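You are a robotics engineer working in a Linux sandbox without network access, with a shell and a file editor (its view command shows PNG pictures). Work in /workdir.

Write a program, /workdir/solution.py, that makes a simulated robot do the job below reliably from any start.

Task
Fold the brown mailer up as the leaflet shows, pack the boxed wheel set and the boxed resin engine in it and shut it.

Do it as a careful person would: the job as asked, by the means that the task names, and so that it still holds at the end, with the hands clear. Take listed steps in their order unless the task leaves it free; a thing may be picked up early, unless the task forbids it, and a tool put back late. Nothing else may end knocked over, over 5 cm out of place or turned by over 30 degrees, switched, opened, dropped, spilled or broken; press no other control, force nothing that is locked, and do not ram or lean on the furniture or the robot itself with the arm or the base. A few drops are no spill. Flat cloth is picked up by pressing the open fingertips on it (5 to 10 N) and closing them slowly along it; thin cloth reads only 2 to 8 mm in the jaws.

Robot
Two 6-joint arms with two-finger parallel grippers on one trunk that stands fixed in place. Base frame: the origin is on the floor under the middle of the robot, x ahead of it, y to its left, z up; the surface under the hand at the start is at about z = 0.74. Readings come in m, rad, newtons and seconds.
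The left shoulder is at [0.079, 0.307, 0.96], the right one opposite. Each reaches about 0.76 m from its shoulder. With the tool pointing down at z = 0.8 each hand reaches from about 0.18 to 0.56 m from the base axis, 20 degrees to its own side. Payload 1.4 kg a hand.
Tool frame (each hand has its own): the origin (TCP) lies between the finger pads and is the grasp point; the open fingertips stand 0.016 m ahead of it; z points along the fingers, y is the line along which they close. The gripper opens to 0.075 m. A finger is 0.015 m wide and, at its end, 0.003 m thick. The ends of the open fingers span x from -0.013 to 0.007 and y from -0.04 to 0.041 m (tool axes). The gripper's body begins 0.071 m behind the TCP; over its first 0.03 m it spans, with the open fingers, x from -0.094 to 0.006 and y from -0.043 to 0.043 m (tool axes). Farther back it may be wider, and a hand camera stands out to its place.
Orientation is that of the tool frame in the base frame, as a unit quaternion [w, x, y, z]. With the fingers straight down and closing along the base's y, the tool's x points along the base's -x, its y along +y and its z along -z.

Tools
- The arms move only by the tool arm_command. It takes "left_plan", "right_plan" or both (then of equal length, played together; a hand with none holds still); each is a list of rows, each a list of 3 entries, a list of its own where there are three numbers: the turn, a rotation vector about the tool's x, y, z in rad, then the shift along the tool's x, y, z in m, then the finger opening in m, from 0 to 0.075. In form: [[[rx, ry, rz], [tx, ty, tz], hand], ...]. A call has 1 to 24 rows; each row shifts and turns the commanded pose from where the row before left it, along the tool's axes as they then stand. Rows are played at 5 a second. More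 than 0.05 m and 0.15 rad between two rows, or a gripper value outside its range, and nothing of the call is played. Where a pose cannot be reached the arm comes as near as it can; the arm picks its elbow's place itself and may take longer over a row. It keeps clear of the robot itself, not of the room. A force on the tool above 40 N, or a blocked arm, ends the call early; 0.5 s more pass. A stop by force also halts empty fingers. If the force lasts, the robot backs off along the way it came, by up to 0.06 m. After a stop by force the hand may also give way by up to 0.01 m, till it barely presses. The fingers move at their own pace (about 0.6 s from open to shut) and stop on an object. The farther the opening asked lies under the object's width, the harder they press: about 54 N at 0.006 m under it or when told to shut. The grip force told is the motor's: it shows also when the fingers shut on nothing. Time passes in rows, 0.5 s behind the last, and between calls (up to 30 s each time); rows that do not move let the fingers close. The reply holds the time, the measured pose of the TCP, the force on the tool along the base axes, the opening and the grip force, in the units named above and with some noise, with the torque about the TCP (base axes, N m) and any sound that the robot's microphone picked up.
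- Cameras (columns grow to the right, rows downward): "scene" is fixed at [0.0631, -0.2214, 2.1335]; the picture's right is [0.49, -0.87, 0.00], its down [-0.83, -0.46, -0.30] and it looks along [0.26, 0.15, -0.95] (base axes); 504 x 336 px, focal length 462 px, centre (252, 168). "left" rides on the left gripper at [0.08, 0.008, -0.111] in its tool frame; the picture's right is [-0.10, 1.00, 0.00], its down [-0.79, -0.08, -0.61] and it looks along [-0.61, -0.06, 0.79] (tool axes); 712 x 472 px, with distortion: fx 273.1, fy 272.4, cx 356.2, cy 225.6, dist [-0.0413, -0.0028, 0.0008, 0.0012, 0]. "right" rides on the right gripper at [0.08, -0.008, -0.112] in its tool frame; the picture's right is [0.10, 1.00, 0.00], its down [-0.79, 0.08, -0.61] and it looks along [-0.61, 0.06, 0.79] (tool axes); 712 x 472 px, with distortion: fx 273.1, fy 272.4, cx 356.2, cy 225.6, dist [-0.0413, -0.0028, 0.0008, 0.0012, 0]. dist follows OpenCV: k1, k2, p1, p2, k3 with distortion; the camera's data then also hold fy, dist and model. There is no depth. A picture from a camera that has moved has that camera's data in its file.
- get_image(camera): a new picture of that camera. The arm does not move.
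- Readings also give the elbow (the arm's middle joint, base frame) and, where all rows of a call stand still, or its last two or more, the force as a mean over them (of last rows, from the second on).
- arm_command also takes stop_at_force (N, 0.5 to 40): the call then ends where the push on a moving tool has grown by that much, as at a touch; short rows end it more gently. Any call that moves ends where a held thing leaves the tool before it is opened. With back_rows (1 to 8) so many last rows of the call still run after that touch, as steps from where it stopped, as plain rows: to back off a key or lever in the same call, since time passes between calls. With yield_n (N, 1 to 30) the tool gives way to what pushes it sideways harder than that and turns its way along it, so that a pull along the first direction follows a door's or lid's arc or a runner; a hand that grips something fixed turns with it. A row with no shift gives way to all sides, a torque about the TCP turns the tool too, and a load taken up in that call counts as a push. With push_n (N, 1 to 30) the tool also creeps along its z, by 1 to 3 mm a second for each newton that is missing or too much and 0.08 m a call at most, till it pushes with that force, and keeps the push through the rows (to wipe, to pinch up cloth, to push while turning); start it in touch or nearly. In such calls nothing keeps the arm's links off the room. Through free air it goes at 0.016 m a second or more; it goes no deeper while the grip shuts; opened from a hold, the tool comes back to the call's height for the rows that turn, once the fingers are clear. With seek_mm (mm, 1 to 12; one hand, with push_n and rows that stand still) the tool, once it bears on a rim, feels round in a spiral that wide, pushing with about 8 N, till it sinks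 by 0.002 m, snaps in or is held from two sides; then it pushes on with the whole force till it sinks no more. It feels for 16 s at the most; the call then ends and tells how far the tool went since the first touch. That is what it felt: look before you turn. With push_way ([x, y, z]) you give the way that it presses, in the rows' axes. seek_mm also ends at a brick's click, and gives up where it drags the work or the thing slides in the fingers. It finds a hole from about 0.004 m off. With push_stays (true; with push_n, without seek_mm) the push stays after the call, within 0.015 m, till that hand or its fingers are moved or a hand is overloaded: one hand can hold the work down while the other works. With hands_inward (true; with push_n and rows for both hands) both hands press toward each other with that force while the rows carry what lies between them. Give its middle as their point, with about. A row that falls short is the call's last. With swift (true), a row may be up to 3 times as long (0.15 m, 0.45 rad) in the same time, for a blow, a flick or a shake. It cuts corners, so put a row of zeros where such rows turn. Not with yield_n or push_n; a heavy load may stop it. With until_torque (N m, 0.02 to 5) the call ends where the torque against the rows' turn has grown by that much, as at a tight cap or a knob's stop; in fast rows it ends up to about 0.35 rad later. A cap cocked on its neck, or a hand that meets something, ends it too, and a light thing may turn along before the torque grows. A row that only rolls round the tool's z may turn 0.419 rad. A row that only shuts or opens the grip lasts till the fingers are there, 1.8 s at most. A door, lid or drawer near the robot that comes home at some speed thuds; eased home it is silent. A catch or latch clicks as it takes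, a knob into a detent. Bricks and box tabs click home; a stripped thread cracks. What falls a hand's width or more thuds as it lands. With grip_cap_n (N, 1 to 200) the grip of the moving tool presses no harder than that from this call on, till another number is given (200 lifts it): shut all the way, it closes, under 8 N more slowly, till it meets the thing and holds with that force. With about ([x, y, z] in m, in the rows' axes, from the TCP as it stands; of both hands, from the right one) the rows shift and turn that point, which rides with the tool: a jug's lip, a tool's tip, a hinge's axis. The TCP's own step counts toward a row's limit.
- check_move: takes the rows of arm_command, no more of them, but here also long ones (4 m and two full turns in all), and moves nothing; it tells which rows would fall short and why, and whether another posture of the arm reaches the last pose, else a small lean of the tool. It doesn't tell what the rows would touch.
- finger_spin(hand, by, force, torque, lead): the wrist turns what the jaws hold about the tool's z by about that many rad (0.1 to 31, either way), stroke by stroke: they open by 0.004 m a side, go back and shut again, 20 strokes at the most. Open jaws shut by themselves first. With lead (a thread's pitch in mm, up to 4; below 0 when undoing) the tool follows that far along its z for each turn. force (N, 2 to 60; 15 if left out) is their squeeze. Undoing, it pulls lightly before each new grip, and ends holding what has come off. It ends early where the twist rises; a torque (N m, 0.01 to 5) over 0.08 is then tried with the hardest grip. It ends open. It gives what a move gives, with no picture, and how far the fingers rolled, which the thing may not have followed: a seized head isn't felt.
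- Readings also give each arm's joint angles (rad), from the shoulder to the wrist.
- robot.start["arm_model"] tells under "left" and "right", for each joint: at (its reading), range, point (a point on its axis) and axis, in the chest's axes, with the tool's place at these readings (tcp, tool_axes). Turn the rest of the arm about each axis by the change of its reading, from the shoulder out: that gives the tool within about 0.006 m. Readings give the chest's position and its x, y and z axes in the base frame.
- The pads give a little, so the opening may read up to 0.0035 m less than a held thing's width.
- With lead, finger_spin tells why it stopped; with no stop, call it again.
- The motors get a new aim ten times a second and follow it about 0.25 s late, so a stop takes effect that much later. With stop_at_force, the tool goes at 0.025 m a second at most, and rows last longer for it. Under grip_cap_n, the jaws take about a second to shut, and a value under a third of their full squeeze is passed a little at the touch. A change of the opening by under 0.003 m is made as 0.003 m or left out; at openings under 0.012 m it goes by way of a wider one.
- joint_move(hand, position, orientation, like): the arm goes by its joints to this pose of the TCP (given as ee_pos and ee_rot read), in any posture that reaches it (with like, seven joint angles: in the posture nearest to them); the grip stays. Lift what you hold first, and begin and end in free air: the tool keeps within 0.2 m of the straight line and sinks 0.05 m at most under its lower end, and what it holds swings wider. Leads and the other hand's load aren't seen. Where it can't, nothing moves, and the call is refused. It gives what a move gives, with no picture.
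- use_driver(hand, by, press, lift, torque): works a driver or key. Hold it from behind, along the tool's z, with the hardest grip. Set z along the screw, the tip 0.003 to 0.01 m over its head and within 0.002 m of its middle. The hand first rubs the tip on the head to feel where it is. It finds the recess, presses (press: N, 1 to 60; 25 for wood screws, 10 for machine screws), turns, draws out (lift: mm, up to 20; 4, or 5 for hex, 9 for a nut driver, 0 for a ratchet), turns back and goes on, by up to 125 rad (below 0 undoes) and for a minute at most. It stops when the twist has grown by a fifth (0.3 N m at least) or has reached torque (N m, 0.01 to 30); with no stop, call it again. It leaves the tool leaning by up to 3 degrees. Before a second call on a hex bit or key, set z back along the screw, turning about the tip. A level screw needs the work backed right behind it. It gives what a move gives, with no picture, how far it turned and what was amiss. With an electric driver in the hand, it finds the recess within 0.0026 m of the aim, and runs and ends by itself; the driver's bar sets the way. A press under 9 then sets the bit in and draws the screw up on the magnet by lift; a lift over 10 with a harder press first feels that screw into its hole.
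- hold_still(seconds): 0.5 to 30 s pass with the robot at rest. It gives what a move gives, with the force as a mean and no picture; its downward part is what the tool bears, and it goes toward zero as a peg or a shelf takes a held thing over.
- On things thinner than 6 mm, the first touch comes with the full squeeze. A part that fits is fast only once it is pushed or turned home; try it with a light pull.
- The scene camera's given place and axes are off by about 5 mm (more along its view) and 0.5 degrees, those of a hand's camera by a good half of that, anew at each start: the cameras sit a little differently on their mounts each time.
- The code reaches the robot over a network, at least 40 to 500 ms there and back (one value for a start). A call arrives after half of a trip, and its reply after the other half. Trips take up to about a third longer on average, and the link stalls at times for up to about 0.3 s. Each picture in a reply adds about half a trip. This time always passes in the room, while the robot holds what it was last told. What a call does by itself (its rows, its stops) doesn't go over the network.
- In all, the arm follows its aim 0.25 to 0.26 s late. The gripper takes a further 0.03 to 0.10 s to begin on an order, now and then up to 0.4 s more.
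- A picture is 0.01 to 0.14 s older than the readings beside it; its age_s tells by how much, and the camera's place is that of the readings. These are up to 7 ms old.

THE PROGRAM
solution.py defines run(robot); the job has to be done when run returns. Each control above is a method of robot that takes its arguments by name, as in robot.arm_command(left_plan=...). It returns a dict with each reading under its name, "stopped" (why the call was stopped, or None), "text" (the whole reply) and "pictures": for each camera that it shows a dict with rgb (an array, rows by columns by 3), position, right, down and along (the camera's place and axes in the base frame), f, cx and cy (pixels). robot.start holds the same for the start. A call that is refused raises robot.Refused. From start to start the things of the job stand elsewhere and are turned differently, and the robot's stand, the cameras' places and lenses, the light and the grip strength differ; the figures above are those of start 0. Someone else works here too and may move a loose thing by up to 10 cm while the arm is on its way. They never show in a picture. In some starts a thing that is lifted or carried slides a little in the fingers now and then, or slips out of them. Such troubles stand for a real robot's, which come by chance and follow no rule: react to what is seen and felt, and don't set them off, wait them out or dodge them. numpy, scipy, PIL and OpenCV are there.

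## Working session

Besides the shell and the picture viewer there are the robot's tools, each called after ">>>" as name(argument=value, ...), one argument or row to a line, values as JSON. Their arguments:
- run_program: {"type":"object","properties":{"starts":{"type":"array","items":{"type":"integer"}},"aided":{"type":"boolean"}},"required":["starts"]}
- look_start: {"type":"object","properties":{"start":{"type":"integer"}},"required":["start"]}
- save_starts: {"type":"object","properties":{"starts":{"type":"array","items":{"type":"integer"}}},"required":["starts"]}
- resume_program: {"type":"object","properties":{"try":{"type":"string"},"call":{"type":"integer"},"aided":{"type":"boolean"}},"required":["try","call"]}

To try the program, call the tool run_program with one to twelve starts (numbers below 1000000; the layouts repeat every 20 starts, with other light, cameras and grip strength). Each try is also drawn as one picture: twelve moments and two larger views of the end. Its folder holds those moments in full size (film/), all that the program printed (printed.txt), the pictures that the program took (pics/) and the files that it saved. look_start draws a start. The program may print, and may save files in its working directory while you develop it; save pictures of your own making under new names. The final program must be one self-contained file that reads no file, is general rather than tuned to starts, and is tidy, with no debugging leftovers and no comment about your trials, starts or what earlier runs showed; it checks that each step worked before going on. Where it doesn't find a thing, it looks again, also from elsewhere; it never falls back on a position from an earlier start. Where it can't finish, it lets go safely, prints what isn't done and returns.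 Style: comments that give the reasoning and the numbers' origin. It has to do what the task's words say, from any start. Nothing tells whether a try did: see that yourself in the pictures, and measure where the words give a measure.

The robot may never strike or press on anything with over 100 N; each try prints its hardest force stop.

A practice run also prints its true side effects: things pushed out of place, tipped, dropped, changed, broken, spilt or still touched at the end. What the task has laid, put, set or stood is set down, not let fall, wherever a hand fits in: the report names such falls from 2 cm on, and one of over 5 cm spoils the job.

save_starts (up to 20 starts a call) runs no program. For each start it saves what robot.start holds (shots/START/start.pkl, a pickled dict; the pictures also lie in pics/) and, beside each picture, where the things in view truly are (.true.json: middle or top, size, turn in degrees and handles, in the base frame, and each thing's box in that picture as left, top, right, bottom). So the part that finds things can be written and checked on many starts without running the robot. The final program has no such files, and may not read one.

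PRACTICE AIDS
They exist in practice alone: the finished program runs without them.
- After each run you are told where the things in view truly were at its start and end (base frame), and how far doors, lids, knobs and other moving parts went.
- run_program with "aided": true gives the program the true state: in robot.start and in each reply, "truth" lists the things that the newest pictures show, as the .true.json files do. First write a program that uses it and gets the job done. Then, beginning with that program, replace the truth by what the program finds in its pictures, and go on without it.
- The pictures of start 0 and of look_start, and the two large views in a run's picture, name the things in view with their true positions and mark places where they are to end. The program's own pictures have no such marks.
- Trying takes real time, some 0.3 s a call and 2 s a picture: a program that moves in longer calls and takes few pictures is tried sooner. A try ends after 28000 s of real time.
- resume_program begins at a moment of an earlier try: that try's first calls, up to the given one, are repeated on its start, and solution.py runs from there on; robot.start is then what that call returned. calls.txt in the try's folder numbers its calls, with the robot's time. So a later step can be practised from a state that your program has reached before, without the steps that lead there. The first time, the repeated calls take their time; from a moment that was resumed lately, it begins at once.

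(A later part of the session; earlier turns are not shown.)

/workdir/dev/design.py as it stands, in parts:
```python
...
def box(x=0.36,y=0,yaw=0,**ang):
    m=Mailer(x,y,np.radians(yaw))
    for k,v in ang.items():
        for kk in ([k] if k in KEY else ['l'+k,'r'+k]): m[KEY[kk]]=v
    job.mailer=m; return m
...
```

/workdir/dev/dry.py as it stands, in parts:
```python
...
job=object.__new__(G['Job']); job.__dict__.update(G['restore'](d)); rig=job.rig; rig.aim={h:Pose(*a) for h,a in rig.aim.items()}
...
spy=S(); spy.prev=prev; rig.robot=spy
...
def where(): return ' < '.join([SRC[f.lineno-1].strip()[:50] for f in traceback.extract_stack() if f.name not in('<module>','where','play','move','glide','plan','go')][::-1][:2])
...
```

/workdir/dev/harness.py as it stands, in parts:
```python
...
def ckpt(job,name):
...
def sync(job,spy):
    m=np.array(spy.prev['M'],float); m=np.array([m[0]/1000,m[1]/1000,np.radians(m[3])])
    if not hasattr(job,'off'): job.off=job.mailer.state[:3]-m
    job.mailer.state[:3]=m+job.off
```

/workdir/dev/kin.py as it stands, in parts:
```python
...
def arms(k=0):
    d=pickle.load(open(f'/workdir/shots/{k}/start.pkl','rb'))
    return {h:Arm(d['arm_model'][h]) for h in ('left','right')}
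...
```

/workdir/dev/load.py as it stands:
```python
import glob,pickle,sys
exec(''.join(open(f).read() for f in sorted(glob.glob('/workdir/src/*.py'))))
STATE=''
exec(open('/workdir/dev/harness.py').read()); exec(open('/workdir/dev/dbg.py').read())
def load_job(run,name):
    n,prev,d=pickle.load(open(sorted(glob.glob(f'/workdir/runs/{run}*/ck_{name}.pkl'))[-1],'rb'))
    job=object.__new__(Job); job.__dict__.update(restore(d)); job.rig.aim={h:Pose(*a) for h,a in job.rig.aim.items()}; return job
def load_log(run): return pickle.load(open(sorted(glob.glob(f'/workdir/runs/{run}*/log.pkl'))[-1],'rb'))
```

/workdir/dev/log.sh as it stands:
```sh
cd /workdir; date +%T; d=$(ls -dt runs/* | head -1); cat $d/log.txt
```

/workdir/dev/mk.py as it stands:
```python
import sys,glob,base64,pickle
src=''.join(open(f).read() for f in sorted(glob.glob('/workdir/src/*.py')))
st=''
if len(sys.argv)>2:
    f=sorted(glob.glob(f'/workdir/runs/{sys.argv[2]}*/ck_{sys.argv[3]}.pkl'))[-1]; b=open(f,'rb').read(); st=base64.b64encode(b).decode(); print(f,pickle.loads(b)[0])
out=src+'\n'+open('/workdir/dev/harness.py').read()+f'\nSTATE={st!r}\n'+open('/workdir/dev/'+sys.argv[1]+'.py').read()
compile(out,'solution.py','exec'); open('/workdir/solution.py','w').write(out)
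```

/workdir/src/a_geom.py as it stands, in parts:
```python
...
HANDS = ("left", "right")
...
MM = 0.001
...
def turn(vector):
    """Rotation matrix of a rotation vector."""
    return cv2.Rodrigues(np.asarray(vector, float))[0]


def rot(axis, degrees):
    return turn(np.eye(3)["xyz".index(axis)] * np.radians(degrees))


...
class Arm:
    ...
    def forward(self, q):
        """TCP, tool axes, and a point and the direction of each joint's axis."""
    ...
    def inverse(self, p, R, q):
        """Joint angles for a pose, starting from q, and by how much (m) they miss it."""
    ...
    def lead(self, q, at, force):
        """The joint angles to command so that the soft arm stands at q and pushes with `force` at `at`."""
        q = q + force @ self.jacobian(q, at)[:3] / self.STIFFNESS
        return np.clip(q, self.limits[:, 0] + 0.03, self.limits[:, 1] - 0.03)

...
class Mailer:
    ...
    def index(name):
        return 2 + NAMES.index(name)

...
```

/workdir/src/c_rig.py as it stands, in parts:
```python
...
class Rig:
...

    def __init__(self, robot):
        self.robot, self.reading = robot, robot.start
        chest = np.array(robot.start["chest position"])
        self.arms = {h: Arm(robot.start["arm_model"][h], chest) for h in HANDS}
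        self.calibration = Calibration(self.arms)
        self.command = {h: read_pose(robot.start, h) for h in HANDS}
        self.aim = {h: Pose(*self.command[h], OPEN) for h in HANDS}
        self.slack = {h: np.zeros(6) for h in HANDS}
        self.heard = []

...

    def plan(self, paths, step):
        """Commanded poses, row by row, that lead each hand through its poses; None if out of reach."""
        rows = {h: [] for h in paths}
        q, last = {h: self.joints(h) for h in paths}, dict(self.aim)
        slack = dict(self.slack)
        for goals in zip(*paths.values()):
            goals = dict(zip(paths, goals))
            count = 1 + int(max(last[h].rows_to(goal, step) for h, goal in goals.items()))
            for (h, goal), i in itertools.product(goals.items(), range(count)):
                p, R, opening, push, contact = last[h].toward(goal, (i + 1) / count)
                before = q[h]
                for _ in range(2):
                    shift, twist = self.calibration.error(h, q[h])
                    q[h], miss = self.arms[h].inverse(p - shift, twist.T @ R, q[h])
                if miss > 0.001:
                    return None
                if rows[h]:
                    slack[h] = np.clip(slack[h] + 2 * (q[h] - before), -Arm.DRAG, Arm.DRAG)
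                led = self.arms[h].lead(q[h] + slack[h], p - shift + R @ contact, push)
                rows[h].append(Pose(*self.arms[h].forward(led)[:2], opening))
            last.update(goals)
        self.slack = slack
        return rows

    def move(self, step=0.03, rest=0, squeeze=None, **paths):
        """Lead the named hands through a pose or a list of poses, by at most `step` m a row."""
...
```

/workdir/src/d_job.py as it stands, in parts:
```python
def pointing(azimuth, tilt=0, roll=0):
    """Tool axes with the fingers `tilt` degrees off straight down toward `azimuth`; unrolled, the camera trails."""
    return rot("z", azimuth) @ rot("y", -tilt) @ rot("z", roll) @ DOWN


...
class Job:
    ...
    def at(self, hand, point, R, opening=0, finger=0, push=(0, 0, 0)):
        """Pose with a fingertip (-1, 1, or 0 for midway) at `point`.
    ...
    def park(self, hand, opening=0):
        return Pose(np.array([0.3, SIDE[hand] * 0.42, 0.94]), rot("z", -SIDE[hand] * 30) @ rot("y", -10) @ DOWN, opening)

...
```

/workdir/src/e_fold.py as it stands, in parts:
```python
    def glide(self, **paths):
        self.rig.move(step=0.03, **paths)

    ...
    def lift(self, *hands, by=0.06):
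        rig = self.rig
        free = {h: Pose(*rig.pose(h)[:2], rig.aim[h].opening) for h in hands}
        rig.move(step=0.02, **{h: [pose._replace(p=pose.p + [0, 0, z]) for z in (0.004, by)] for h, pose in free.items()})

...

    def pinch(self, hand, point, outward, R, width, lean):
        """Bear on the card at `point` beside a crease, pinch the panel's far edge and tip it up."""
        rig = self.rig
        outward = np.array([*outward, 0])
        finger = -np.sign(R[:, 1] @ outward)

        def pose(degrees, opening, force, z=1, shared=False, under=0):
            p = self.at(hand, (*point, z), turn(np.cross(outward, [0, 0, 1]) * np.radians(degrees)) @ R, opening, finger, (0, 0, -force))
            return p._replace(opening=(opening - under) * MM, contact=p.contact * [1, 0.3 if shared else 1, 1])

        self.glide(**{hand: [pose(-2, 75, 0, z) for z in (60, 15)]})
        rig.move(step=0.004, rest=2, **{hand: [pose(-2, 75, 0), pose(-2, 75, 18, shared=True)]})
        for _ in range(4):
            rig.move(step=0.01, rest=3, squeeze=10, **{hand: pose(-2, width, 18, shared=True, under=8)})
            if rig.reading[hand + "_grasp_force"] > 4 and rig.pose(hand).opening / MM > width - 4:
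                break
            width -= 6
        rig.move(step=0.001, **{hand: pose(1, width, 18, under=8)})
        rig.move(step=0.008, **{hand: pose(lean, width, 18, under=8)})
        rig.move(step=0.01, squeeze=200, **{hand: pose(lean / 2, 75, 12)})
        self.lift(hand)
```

View /workdir/v/a.png

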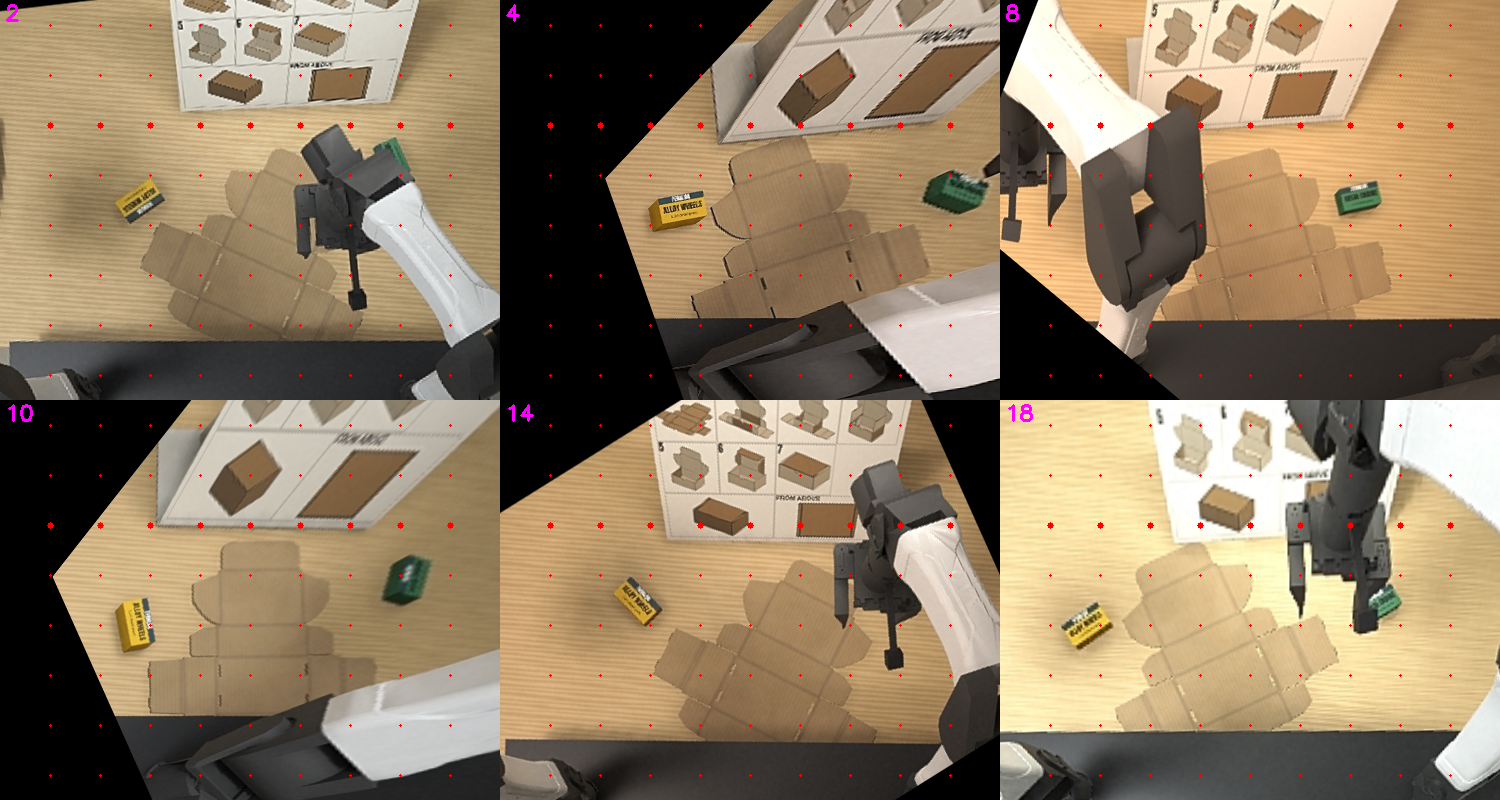

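```bash
cd /workdir; python3 - <<'E'
s=open('src/e_fold.py').read()
s=s[:s.index('    def pinch')]+'''    def crease(self, hand, point, outward, R, width, lean, strokes=6):
        """Bear on the card at `point` beside a crease, pinch the panel's far edge and tip it up, stroke by stroke."""
        rig = self.rig
        outward = np.array([*outward, 0])
        finger = -np.sign(R[:, 1] @ outward)

        def pose(degrees, opening, force, z=1, shared=False, under=0):
            p = self.at(hand, (*point, z), turn(np.cross(outward, [0, 0, 1]) * np.radians(degrees)) @ R, opening, finger, (0, 0, -force))
            return p._replace(opening=(opening - under) * MM, contact=p.contact * [1, 0.3 if shared else 1, 1])

        self.glide(**{hand: [pose(-2, 75, 0, z) for z in (70, 15)]})
        rig.move(step=0.004, rest=1, **{hand: [pose(-2, 75, 0), pose(-2, 75, 18, shared=True)]})
        for stroke in range(strokes):
            if stroke:
                rig.move(step=0.01, **{hand: pose(-2, 75, 14)})
            while width > 8:
                rig.move(step=0.005, rest=3, squeeze=10, **{hand: pose(-2, width, 18, shared=True, under=8)})
                felt = rig.pose(hand).opening / MM
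                if rig.reading[hand + "_grasp_force"] > 7 and felt > width - 5:
                    width = felt
                    break
                width = max(8, width - (8 if width > 45 else 20))
            rig.move(step=0.001, **{hand: pose(1, width, 18, under=8)})
            rig.move(step=0.008, **{hand: pose(lean, width, 18 if width > 12 else 8, under=8)})
            rig.move(step=0.01, squeeze=200, **{hand: pose(lean / 3, 75, 12)})
            if width < 12:
                break
            width -= 6
        self.lift(hand, by=0.075)
'''
open('src/e_fold.py','w').write(s)
E
cat > dev/x1.py <<'E'
def experiment(job,spy):
    rig=job.rig; at=job.at
    spy.verbose=True
    for h in HANDS:
        sync(job,spy)
        job.crease(h,(82,-79),(0,-1),pointing(0,10),63,55)
        job.glide(**{h:job.park(h)}); ckpt(job,h)
E
python3 dev/mk.py x1 027 flat; python3 dev/dry.py 2>&1 | tail -5
```

```text
/workdir/runs/027_start16/ck_flat.pkl 36
UNREACHABLE [['j3:-28']] rig.move(step=0.01, **{hand: pose(-2, 75, 14)}) < job.crease(h,(82,-79),(0,-1),pointing(0,10),63,55)
UNREACHABLE [['j3:-16']] rig.move(step=0.005, rest=3, squeeze=10, **{hand:  < job.crease(h,(82,-79),(0,-1),pointing(0,10),63,55)
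UNREACHABLE [['j3:-6']] rig.move(step=0.001, **{hand: pose(1, width, 18, u < job.crease(h,(82,-79),(0,-1),pointing(0,10),63,55)
UNREACHABLE [['j5:49']] rig.move(step=0.008, **{hand: pose(lean, width, 18 < job.crease(h,(82,-79),(0,-1),pointing(0,10),63,55)
dry ok, 98 s
```

>>> resume_program(
  try="027_start16",
  call=36,
  aided=true,
)

```text
start 16: the program ran to its end; ended at 66 s after 0 calls; force stops 0; side effects: none; picture: runs/033_start16/film.png
truly, at the start (base frame, m): brown mailer middle [0.39, -0.045, 0.741], turned -90.0 degrees; boxed wheel set middle [0.571, 0.189, 0.749], turned -130.0 degrees; brown mailer inside top [0.394, -0.045, 0.743], turned -90.0 degrees; boxed resin engine middle [0.573, -0.282, 0.749], turned -49.0 degrees; brown mailer right inner wall middle [0.39, -0.239, 0.741], turned to 0.0 degrees (shut 90.0, open 0.0); brown mailer right wall top middle [0.39, -0.205, 0.741], turned to 0.0 degrees (shut 90.0, open 0.0); brown mailer right front ear middle [0.303, -0.16, 0.741], turned to -0.0 degrees (shut 90.0, open 0.0); brown mailer left inner wall middle [0.389, 0.149, 0.741], turned to 0.0 degrees (shut 90.0, open 0.0); folded blue t-shirt middle [0.56, 0.653, 0.771], turned -89.0 degrees; brown mailer right outer wall middle [0.39, -0.17, 0.741], turned to -0.0 degrees (shut 90.0, open 0.0); folded blue t-shirt middle [0.563, 0.657, 0.75], turned -91.0 degrees; brown mailer left wall top middle [0.389, 0.115, 0.741], turned to 0.0 degrees (shut 90.0, open 0.0)
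truly, at the end (base frame, m): brown mailer middle [0.355, -0.008, 0.741], turned -88.0 degrees; boxed wheel set middle [0.571, 0.189, 0.749], turned -130.0 degrees; brown mailer inside top [0.359, -0.008, 0.743], turned -88.0 degrees; boxed resin engine middle [0.573, -0.282, 0.749], turned -49.0 degrees; brown mailer right inner wall middle [0.36, -0.202, 0.742], turned to -0.0 degrees (shut 90.0, open 0.0); brown mailer left inner wall middle [0.35, 0.186, 0.742], turned to -0.0 degrees (shut 90.0, open 0.0); brown mailer right wall top middle [0.359, -0.168, 0.742], turned to -0.0 degrees (shut 90.0, open 0.0); brown mailer left wall top middle [0.35, 0.151, 0.742], turned to -0.0 degrees (shut 90.0, open 0.0); brown mailer right outer wall middle [0.358, -0.133, 0.742], turned to 0.0 degrees (shut 90.0, open 0.0); brown mailer right front ear middle [0.271, -0.126, 0.742], turned to 0.0 degrees (shut 90.0, open 0.0); brown mailer left outer wall middle [0.351, 0.117, 0.742], turned to 0.0 degrees (shut 90.0, open 0.0); brown mailer left front ear middle [0.265, 0.104, 0.742], turned to 0.0 degrees (shut 90.0, open 0.0); brown mailer right back ear middle [0.445, -0.121, 0.742], turned to 0.0 degrees (shut 90.0, open 0.0); folded blue t-shirt middle [0.56, 0.653, 0.771], turned -89.0 degrees; brown mailer left back ear middle [0.438, 0.109, 0.742], turned to 0.0 degrees (shut 90.0, open 0.0); folded blue t-shirt middle [0.563, 0.657, 0.75], turned -91.0 degrees
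truly, parts that move: brown mailer right inner wall turns from 90 (shut) to 0 (open) degrees: 0 at the start, 0 to 0 on the way, -0 at the end; brown mailer right wall top turns from 90 (shut) to 0 (open) degrees: 0 at the start, 0 to 0 on the way, -0 at the end; brown mailer right front ear turns from 90 (shut) to 0 (open) degrees: -0 at the start, -0 to -0 on the way, 0 at the end; brown mailer left inner wall turns from 90 (shut) to 0 (open) degrees: 0 at the start, 0 to 0 on the way, -0 at the end; brown mailer right outer wall turns from 90 (shut) to 0 (open) degrees: -0 at the start, -0 to -0 on the way, 0 at the end; brown mailer left wall top turns from 90 (shut) to 0 (open) degrees: 0 at the start, 0 to 0 on the way, -0 at the end; brown mailer left outer wall turns from 90 (shut) to 0 (open) degrees: 0 at the start, 0 to 0 on the way, 0 at the end; brown mailer left front ear turns from 90 (shut) to 0 (open) degrees: 0 at the start, 0 to 0 on the way, 0 at the end
EXC
```

```bash
cd /workdir; sh dev/log.sh
```

```text
12:22:40
[('experiment', 'job.crease(h,(82,-79),(0,-1),pointing(0,10),63,55)'), ('crease', 'self.glide(**{hand: [pose(-2, 75, 0, z) for z in (70, 15)]})'), ('glide', 'self.rig.move(step=0.03, **paths)'), ('move', 'raise Trouble("a pose is out of reach")')] Trouble('a pose is out of reach')
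CKPT end 36
```

```bash
cd /workdir; sed -i 's/pointing(0,10),63,55/pointing(0,24),63,55/' dev/x1.py; python3 dev/mk.py x1 027 flat; python3 dev/dry.py 2>&1 | tail -3|cut -c1-120; python3 dev/dry.py x=0.275 2>&1 | tail -3|cut -c1-120
```

```text
/workdir/runs/027_start16/ck_flat.pkl 36
UNREACHABLE [['j3:-5']] rig.move(step=0.01, **{hand: pose(-2, 75, 14)}) < job.crease(h,(82,-79),(0,-1),pointing(0,24),63
UNREACHABLE [['j4:33']] rig.move(step=0.005, rest=3, squeeze=10, **{hand:  < job.crease(h,(82,-79),(0,-1),pointing(0,24)
dry ok, 145 s
body 0 gap 99 rig.move(step=0.008, **{hand: pose(lean, width, 18 < job.crease(h,(82,-79),(0,-1),pointing(0,24),63,55)
body 0 gap 99 rig.move(step=0.01, squeeze=200, **{hand: pose(lea < job.crease(h,(82,-79),(0,-1),pointing(0,24),63,55)
dry ok, 161 s
```

```bash
cd /workdir; python3 - <<'E'
s=open('src/c_rig.py').read()
s=s.replace('''    def plan(self''','''    def ease(self, hand, poses):
        """Least room that the poses leave: degrees to a joint's end, or mm to the robot's own body."""
        arm, q, least = self.arms[hand], np.array([0, 0.2, 1.6, 1.3, 1.57, 0]), np.inf
        for p, R, opening, push, contact in poses:
            q, miss = arm.inverse(p, R, arm.inverse(p, R, q)[0])
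            led = arm.lead(q, p + R @ contact, push)
            p, R, _, _ = arm.forward(led)
            ends = np.degrees(np.minimum(led - arm.limits[:, 0], arm.limits[:, 1] - led)) - [0, 0, 20, 0, 10, 0]
            x, _, z = (p + self.OUTLINE @ R.T).T
            body = np.where(z > 0.88, np.hypot(np.maximum(x - 0.15, 0), z - 0.88), x - 0.15) - 0.015
            least = min(least, ends.min() - miss / MM, body.min() / MM)
        return least

    def plan(self''')
s=s.replace('''    def __init__(self, robot):
        self.robot, self.reading''','''    # Corners of the hand in the tool frame: fingertips, palm and camera.
    OUTLINE = np.array([(x, s * y, z) for s in (-1, 1) for x, y, z in
                        ((4, 40, 16), (6, 55, -71), (-94, 55, -71), (105, 22, -102), (105, 22, -138))]) * MM

    def __init__(self, robot):
        self.robot, self.reading''')
open('src/c_rig.py','w').write(s)
E
cat > dev/d1.py <<'E'
exec(open('/workdir/dev/design.py').read())
for x in(0.27,0.3,0.33,0.36):
    box(x)
    for s in(1,-1):
      print(x,s,[[(t,round(rig.ease('left',[at('left',(82,s*79,1),rot('x',s*a)@pointing(0,t),60,-s,(0,0,-18)) for a in(0,lean)]))) for t in(0,10,20,30)] for lean in(45,55)])
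E
python3 dev/d1.py
```

```text
0.27 1 [[(0, -23), (10, 21), (20, 8), (30, -22)], [(0, -173), (10, -73), (20, 8), (30, -22)]]
0.27 -1 [[(0, 7), (10, 25), (20, -5), (30, -30)], [(0, 7), (10, 22), (20, -7), (30, -32)]]
0.3 1 [[(0, -125), (10, 16), (20, 28), (30, 5)], [(0, -132), (10, -136), (20, 1), (30, 5)]]
0.3 -1 [[(0, -279), (10, 20), (20, 23), (30, -3)], [(0, -274), (10, 20), (20, 20), (30, -5)]]
0.33 1 [[(0, -87), (10, -17), (20, 25), (30, 31)], [(0, -136), (10, -67), (20, -34), (30, 25)]]
0.33 -1 [[(0, -286), (10, -6), (20, 29), (30, 24)], [(0, -280), (10, -6), (20, 29), (30, 22)]]
0.36 1 [[(0, -104), (10, -32), (20, 20), (30, 37)], [(0, -132), (10, -99), (20, -74), (30, 23)]]
0.36 -1 [[(0, -295), (10, -325), (20, 10), (30, 37)], [(0, -288), (10, -321), (20, 10), (30, 37)]]
```

```bash
cd /workdir; sed -i 's/pointing(0,24),63,55/pointing(0,30),63,55/' dev/x1.py; python3 dev/mk.py x1 027 flat
```

```text
/workdir/runs/027_start16/ck_flat.pkl 36
```

>>> resume_program(
  try="027_start16",
  call=36,
  aided=true,
)

```text
start 16: the program ran to its end; ended at 66 s after 0 calls; force stops 0; side effects: none; picture: runs/034_start16/film.png
truly, at the start (base frame, m): brown mailer middle [0.39, -0.045, 0.741], turned -90.0 degrees; boxed wheel set middle [0.571, 0.189, 0.749], turned -130.0 degrees; brown mailer inside top [0.394, -0.045, 0.743], turned -90.0 degrees; boxed resin engine middle [0.573, -0.282, 0.749], turned -49.0 degrees; brown mailer right inner wall middle [0.39, -0.239, 0.741], turned to 0.0 degrees (shut 90.0, open 0.0); brown mailer right wall top middle [0.39, -0.205, 0.741], turned to 0.0 degrees (shut 90.0, open 0.0); brown mailer right front ear middle [0.303, -0.16, 0.741], turned to -0.0 degrees (shut 90.0, open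 0.0); brown mailer left inner wall middle [0.389, 0.149, 0.741], turned to 0.0 degrees (shut 90.0, open 0.0); folded blue t-shirt middle [0.56, 0.653, 0.771], turned -89.0 degrees; brown mailer right outer wall middle [0.39, -0.17, 0.741], turned to -0.0 degrees (shut 90.0, open 0.0); folded blue t-shirt middle [0.563, 0.657, 0.75], turned -91.0 degrees; brown mailer left wall top middle [0.389, 0.115, 0.741], turned to 0.0 degrees (shut 90.0, open 0.0)
truly, at the end (base frame, m): brown mailer middle [0.355, -0.008, 0.741], turned -88.0 degrees; boxed wheel set middle [0.571, 0.189, 0.749], turned -130.0 degrees; brown mailer inside top [0.359, -0.008, 0.743], turned -88.0 degrees; boxed resin engine middle [0.573, -0.282, 0.749], turned -49.0 degrees; brown mailer right inner wall middle [0.36, -0.202, 0.742], turned to -0.0 degrees (shut 90.0, open 0.0); brown mailer left inner wall middle [0.35, 0.186, 0.742], turned to -0.0 degrees (shut 90.0, open 0.0); brown mailer right wall top middle [0.359, -0.168, 0.742], turned to -0.0 degrees (shut 90.0, open 0.0); brown mailer left wall top middle [0.35, 0.151, 0.742], turned to -0.0 degrees (shut 90.0, open 0.0); brown mailer right outer wall middle [0.358, -0.133, 0.742], turned to 0.0 degrees (shut 90.0, open 0.0); brown mailer right front ear middle [0.271, -0.126, 0.742], turned to 0.0 degrees (shut 90.0, open 0.0); brown mailer left outer wall middle [0.351, 0.117, 0.742], turned to 0.0 degrees (shut 90.0, open 0.0); brown mailer left front ear middle [0.265, 0.104, 0.742], turned to 0.0 degrees (shut 90.0, open 0.0); brown mailer right back ear middle [0.445, -0.121, 0.742], turned to 0.0 degrees (shut 90.0, open 0.0); folded blue t-shirt middle [0.56, 0.653, 0.771], turned -89.0 degrees; brown mailer left back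 ear middle [0.438, 0.109, 0.742], turned to 0.0 degrees (shut 90.0, open 0.0); folded blue t-shirt middle [0.563, 0.657, 0.75], turned -91.0 degrees
truly, parts that move: brown mailer right inner wall turns from 90 (shut) to 0 (open) degrees: 0 at the start, 0 to 0 on the way, -0 at the end; brown mailer right wall top turns from 90 (shut) to 0 (open) degrees: 0 at the start, 0 to 0 on the way, -0 at the end; brown mailer right front ear turns from 90 (shut) to 0 (open) degrees: -0 at the start, -0 to -0 on the way, 0 at the end; brown mailer left inner wall turns from 90 (shut) to 0 (open) degrees: 0 at the start, 0 to 0 on the way, -0 at the end; brown mailer right outer wall turns from 90 (shut) to 0 (open) degrees: -0 at the start, -0 to -0 on the way, 0 at the end; brown mailer left wall top turns from 90 (shut) to 0 (open) degrees: 0 at the start, 0 to 0 on the way, -0 at the end; brown mailer left outer wall turns from 90 (shut) to 0 (open) degrees: 0 at the start, 0 to 0 on the way, 0 at the end; brown mailer left front ear turns from 90 (shut) to 0 (open) degrees: 0 at the start, 0 to 0 on the way, 0 at the end
EXC
```

```bash
cd /workdir; sh dev/log.sh
```

```text
12:26:26
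[('experiment', 'job.crease(h,(82,-79),(0,-1),pointing(0,30),63,55)'), ('crease', 'self.glide(**{hand: [pose(-2, 75, 0, z) for z in (70, 15)]})'), ('glide', 'self.rig.move(step=0.03, **paths)'), ('move', 'raise Trouble("a pose is out of reach")')] Trouble('a pose is out of reach')
CKPT end 36
```

```bash
cd /workdir && ls && ls src dev && wc -l src/*.py dev/*.py && ls tries 2>/dev/null | tail -5
```

```text
dev
pics
runs
shots
solution.py
src
start0
v
dev:
d1.py
dbg.py
design.py
dry.py
e1.py
e2.py
fit1.pkl
fit1.py
fit2.py
fitk.py
fitkeep.py
fitkeep2.py
fric.py
handshape.py
harness.py
keep.pkl
keepfit.pkl
keepmodel.py
kin.py
layouts.py
layouts2.py
lib0.py
load.py
log.sh
mk.py
model0.py
show.py
t_cal.py
vis0.py
why.py
x1.py
x2.py

src:
a_geom.py
b_vision.py
c_rig.py
d_job.py
e_fold.py
  252 src/a_geom.py
  241 src/b_vision.py
  147 src/c_rig.py
   56 src/d_job.py
   59 src/e_fold.py
    5 dev/d1.py
   14 dev/dbg.py
   78 dev/design.py
   42 dev/dry.py
   21 dev/e1.py
   29 dev/e2.py
   18 dev/fit1.py
   34 dev/fit2.py
   21 dev/fitk.py
   41 dev/fitkeep.py
   17 dev/fitkeep2.py
   13 dev/fric.py
   17 dev/handshape.py
   81 dev/harness.py
    5 dev/keepmodel.py
   43 dev/kin.py
   19 dev/layouts.py
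   12 dev/layouts2.py
   72 dev/lib0.py
    8 dev/load.py
    7 dev/mk.py
   65 dev/model0.py
   15 dev/show.py
   21 dev/t_cal.py
   18 dev/vis0.py
   11 dev/why.py
    7 dev/x1.py
   12 dev/x2.py
 1501 total
```

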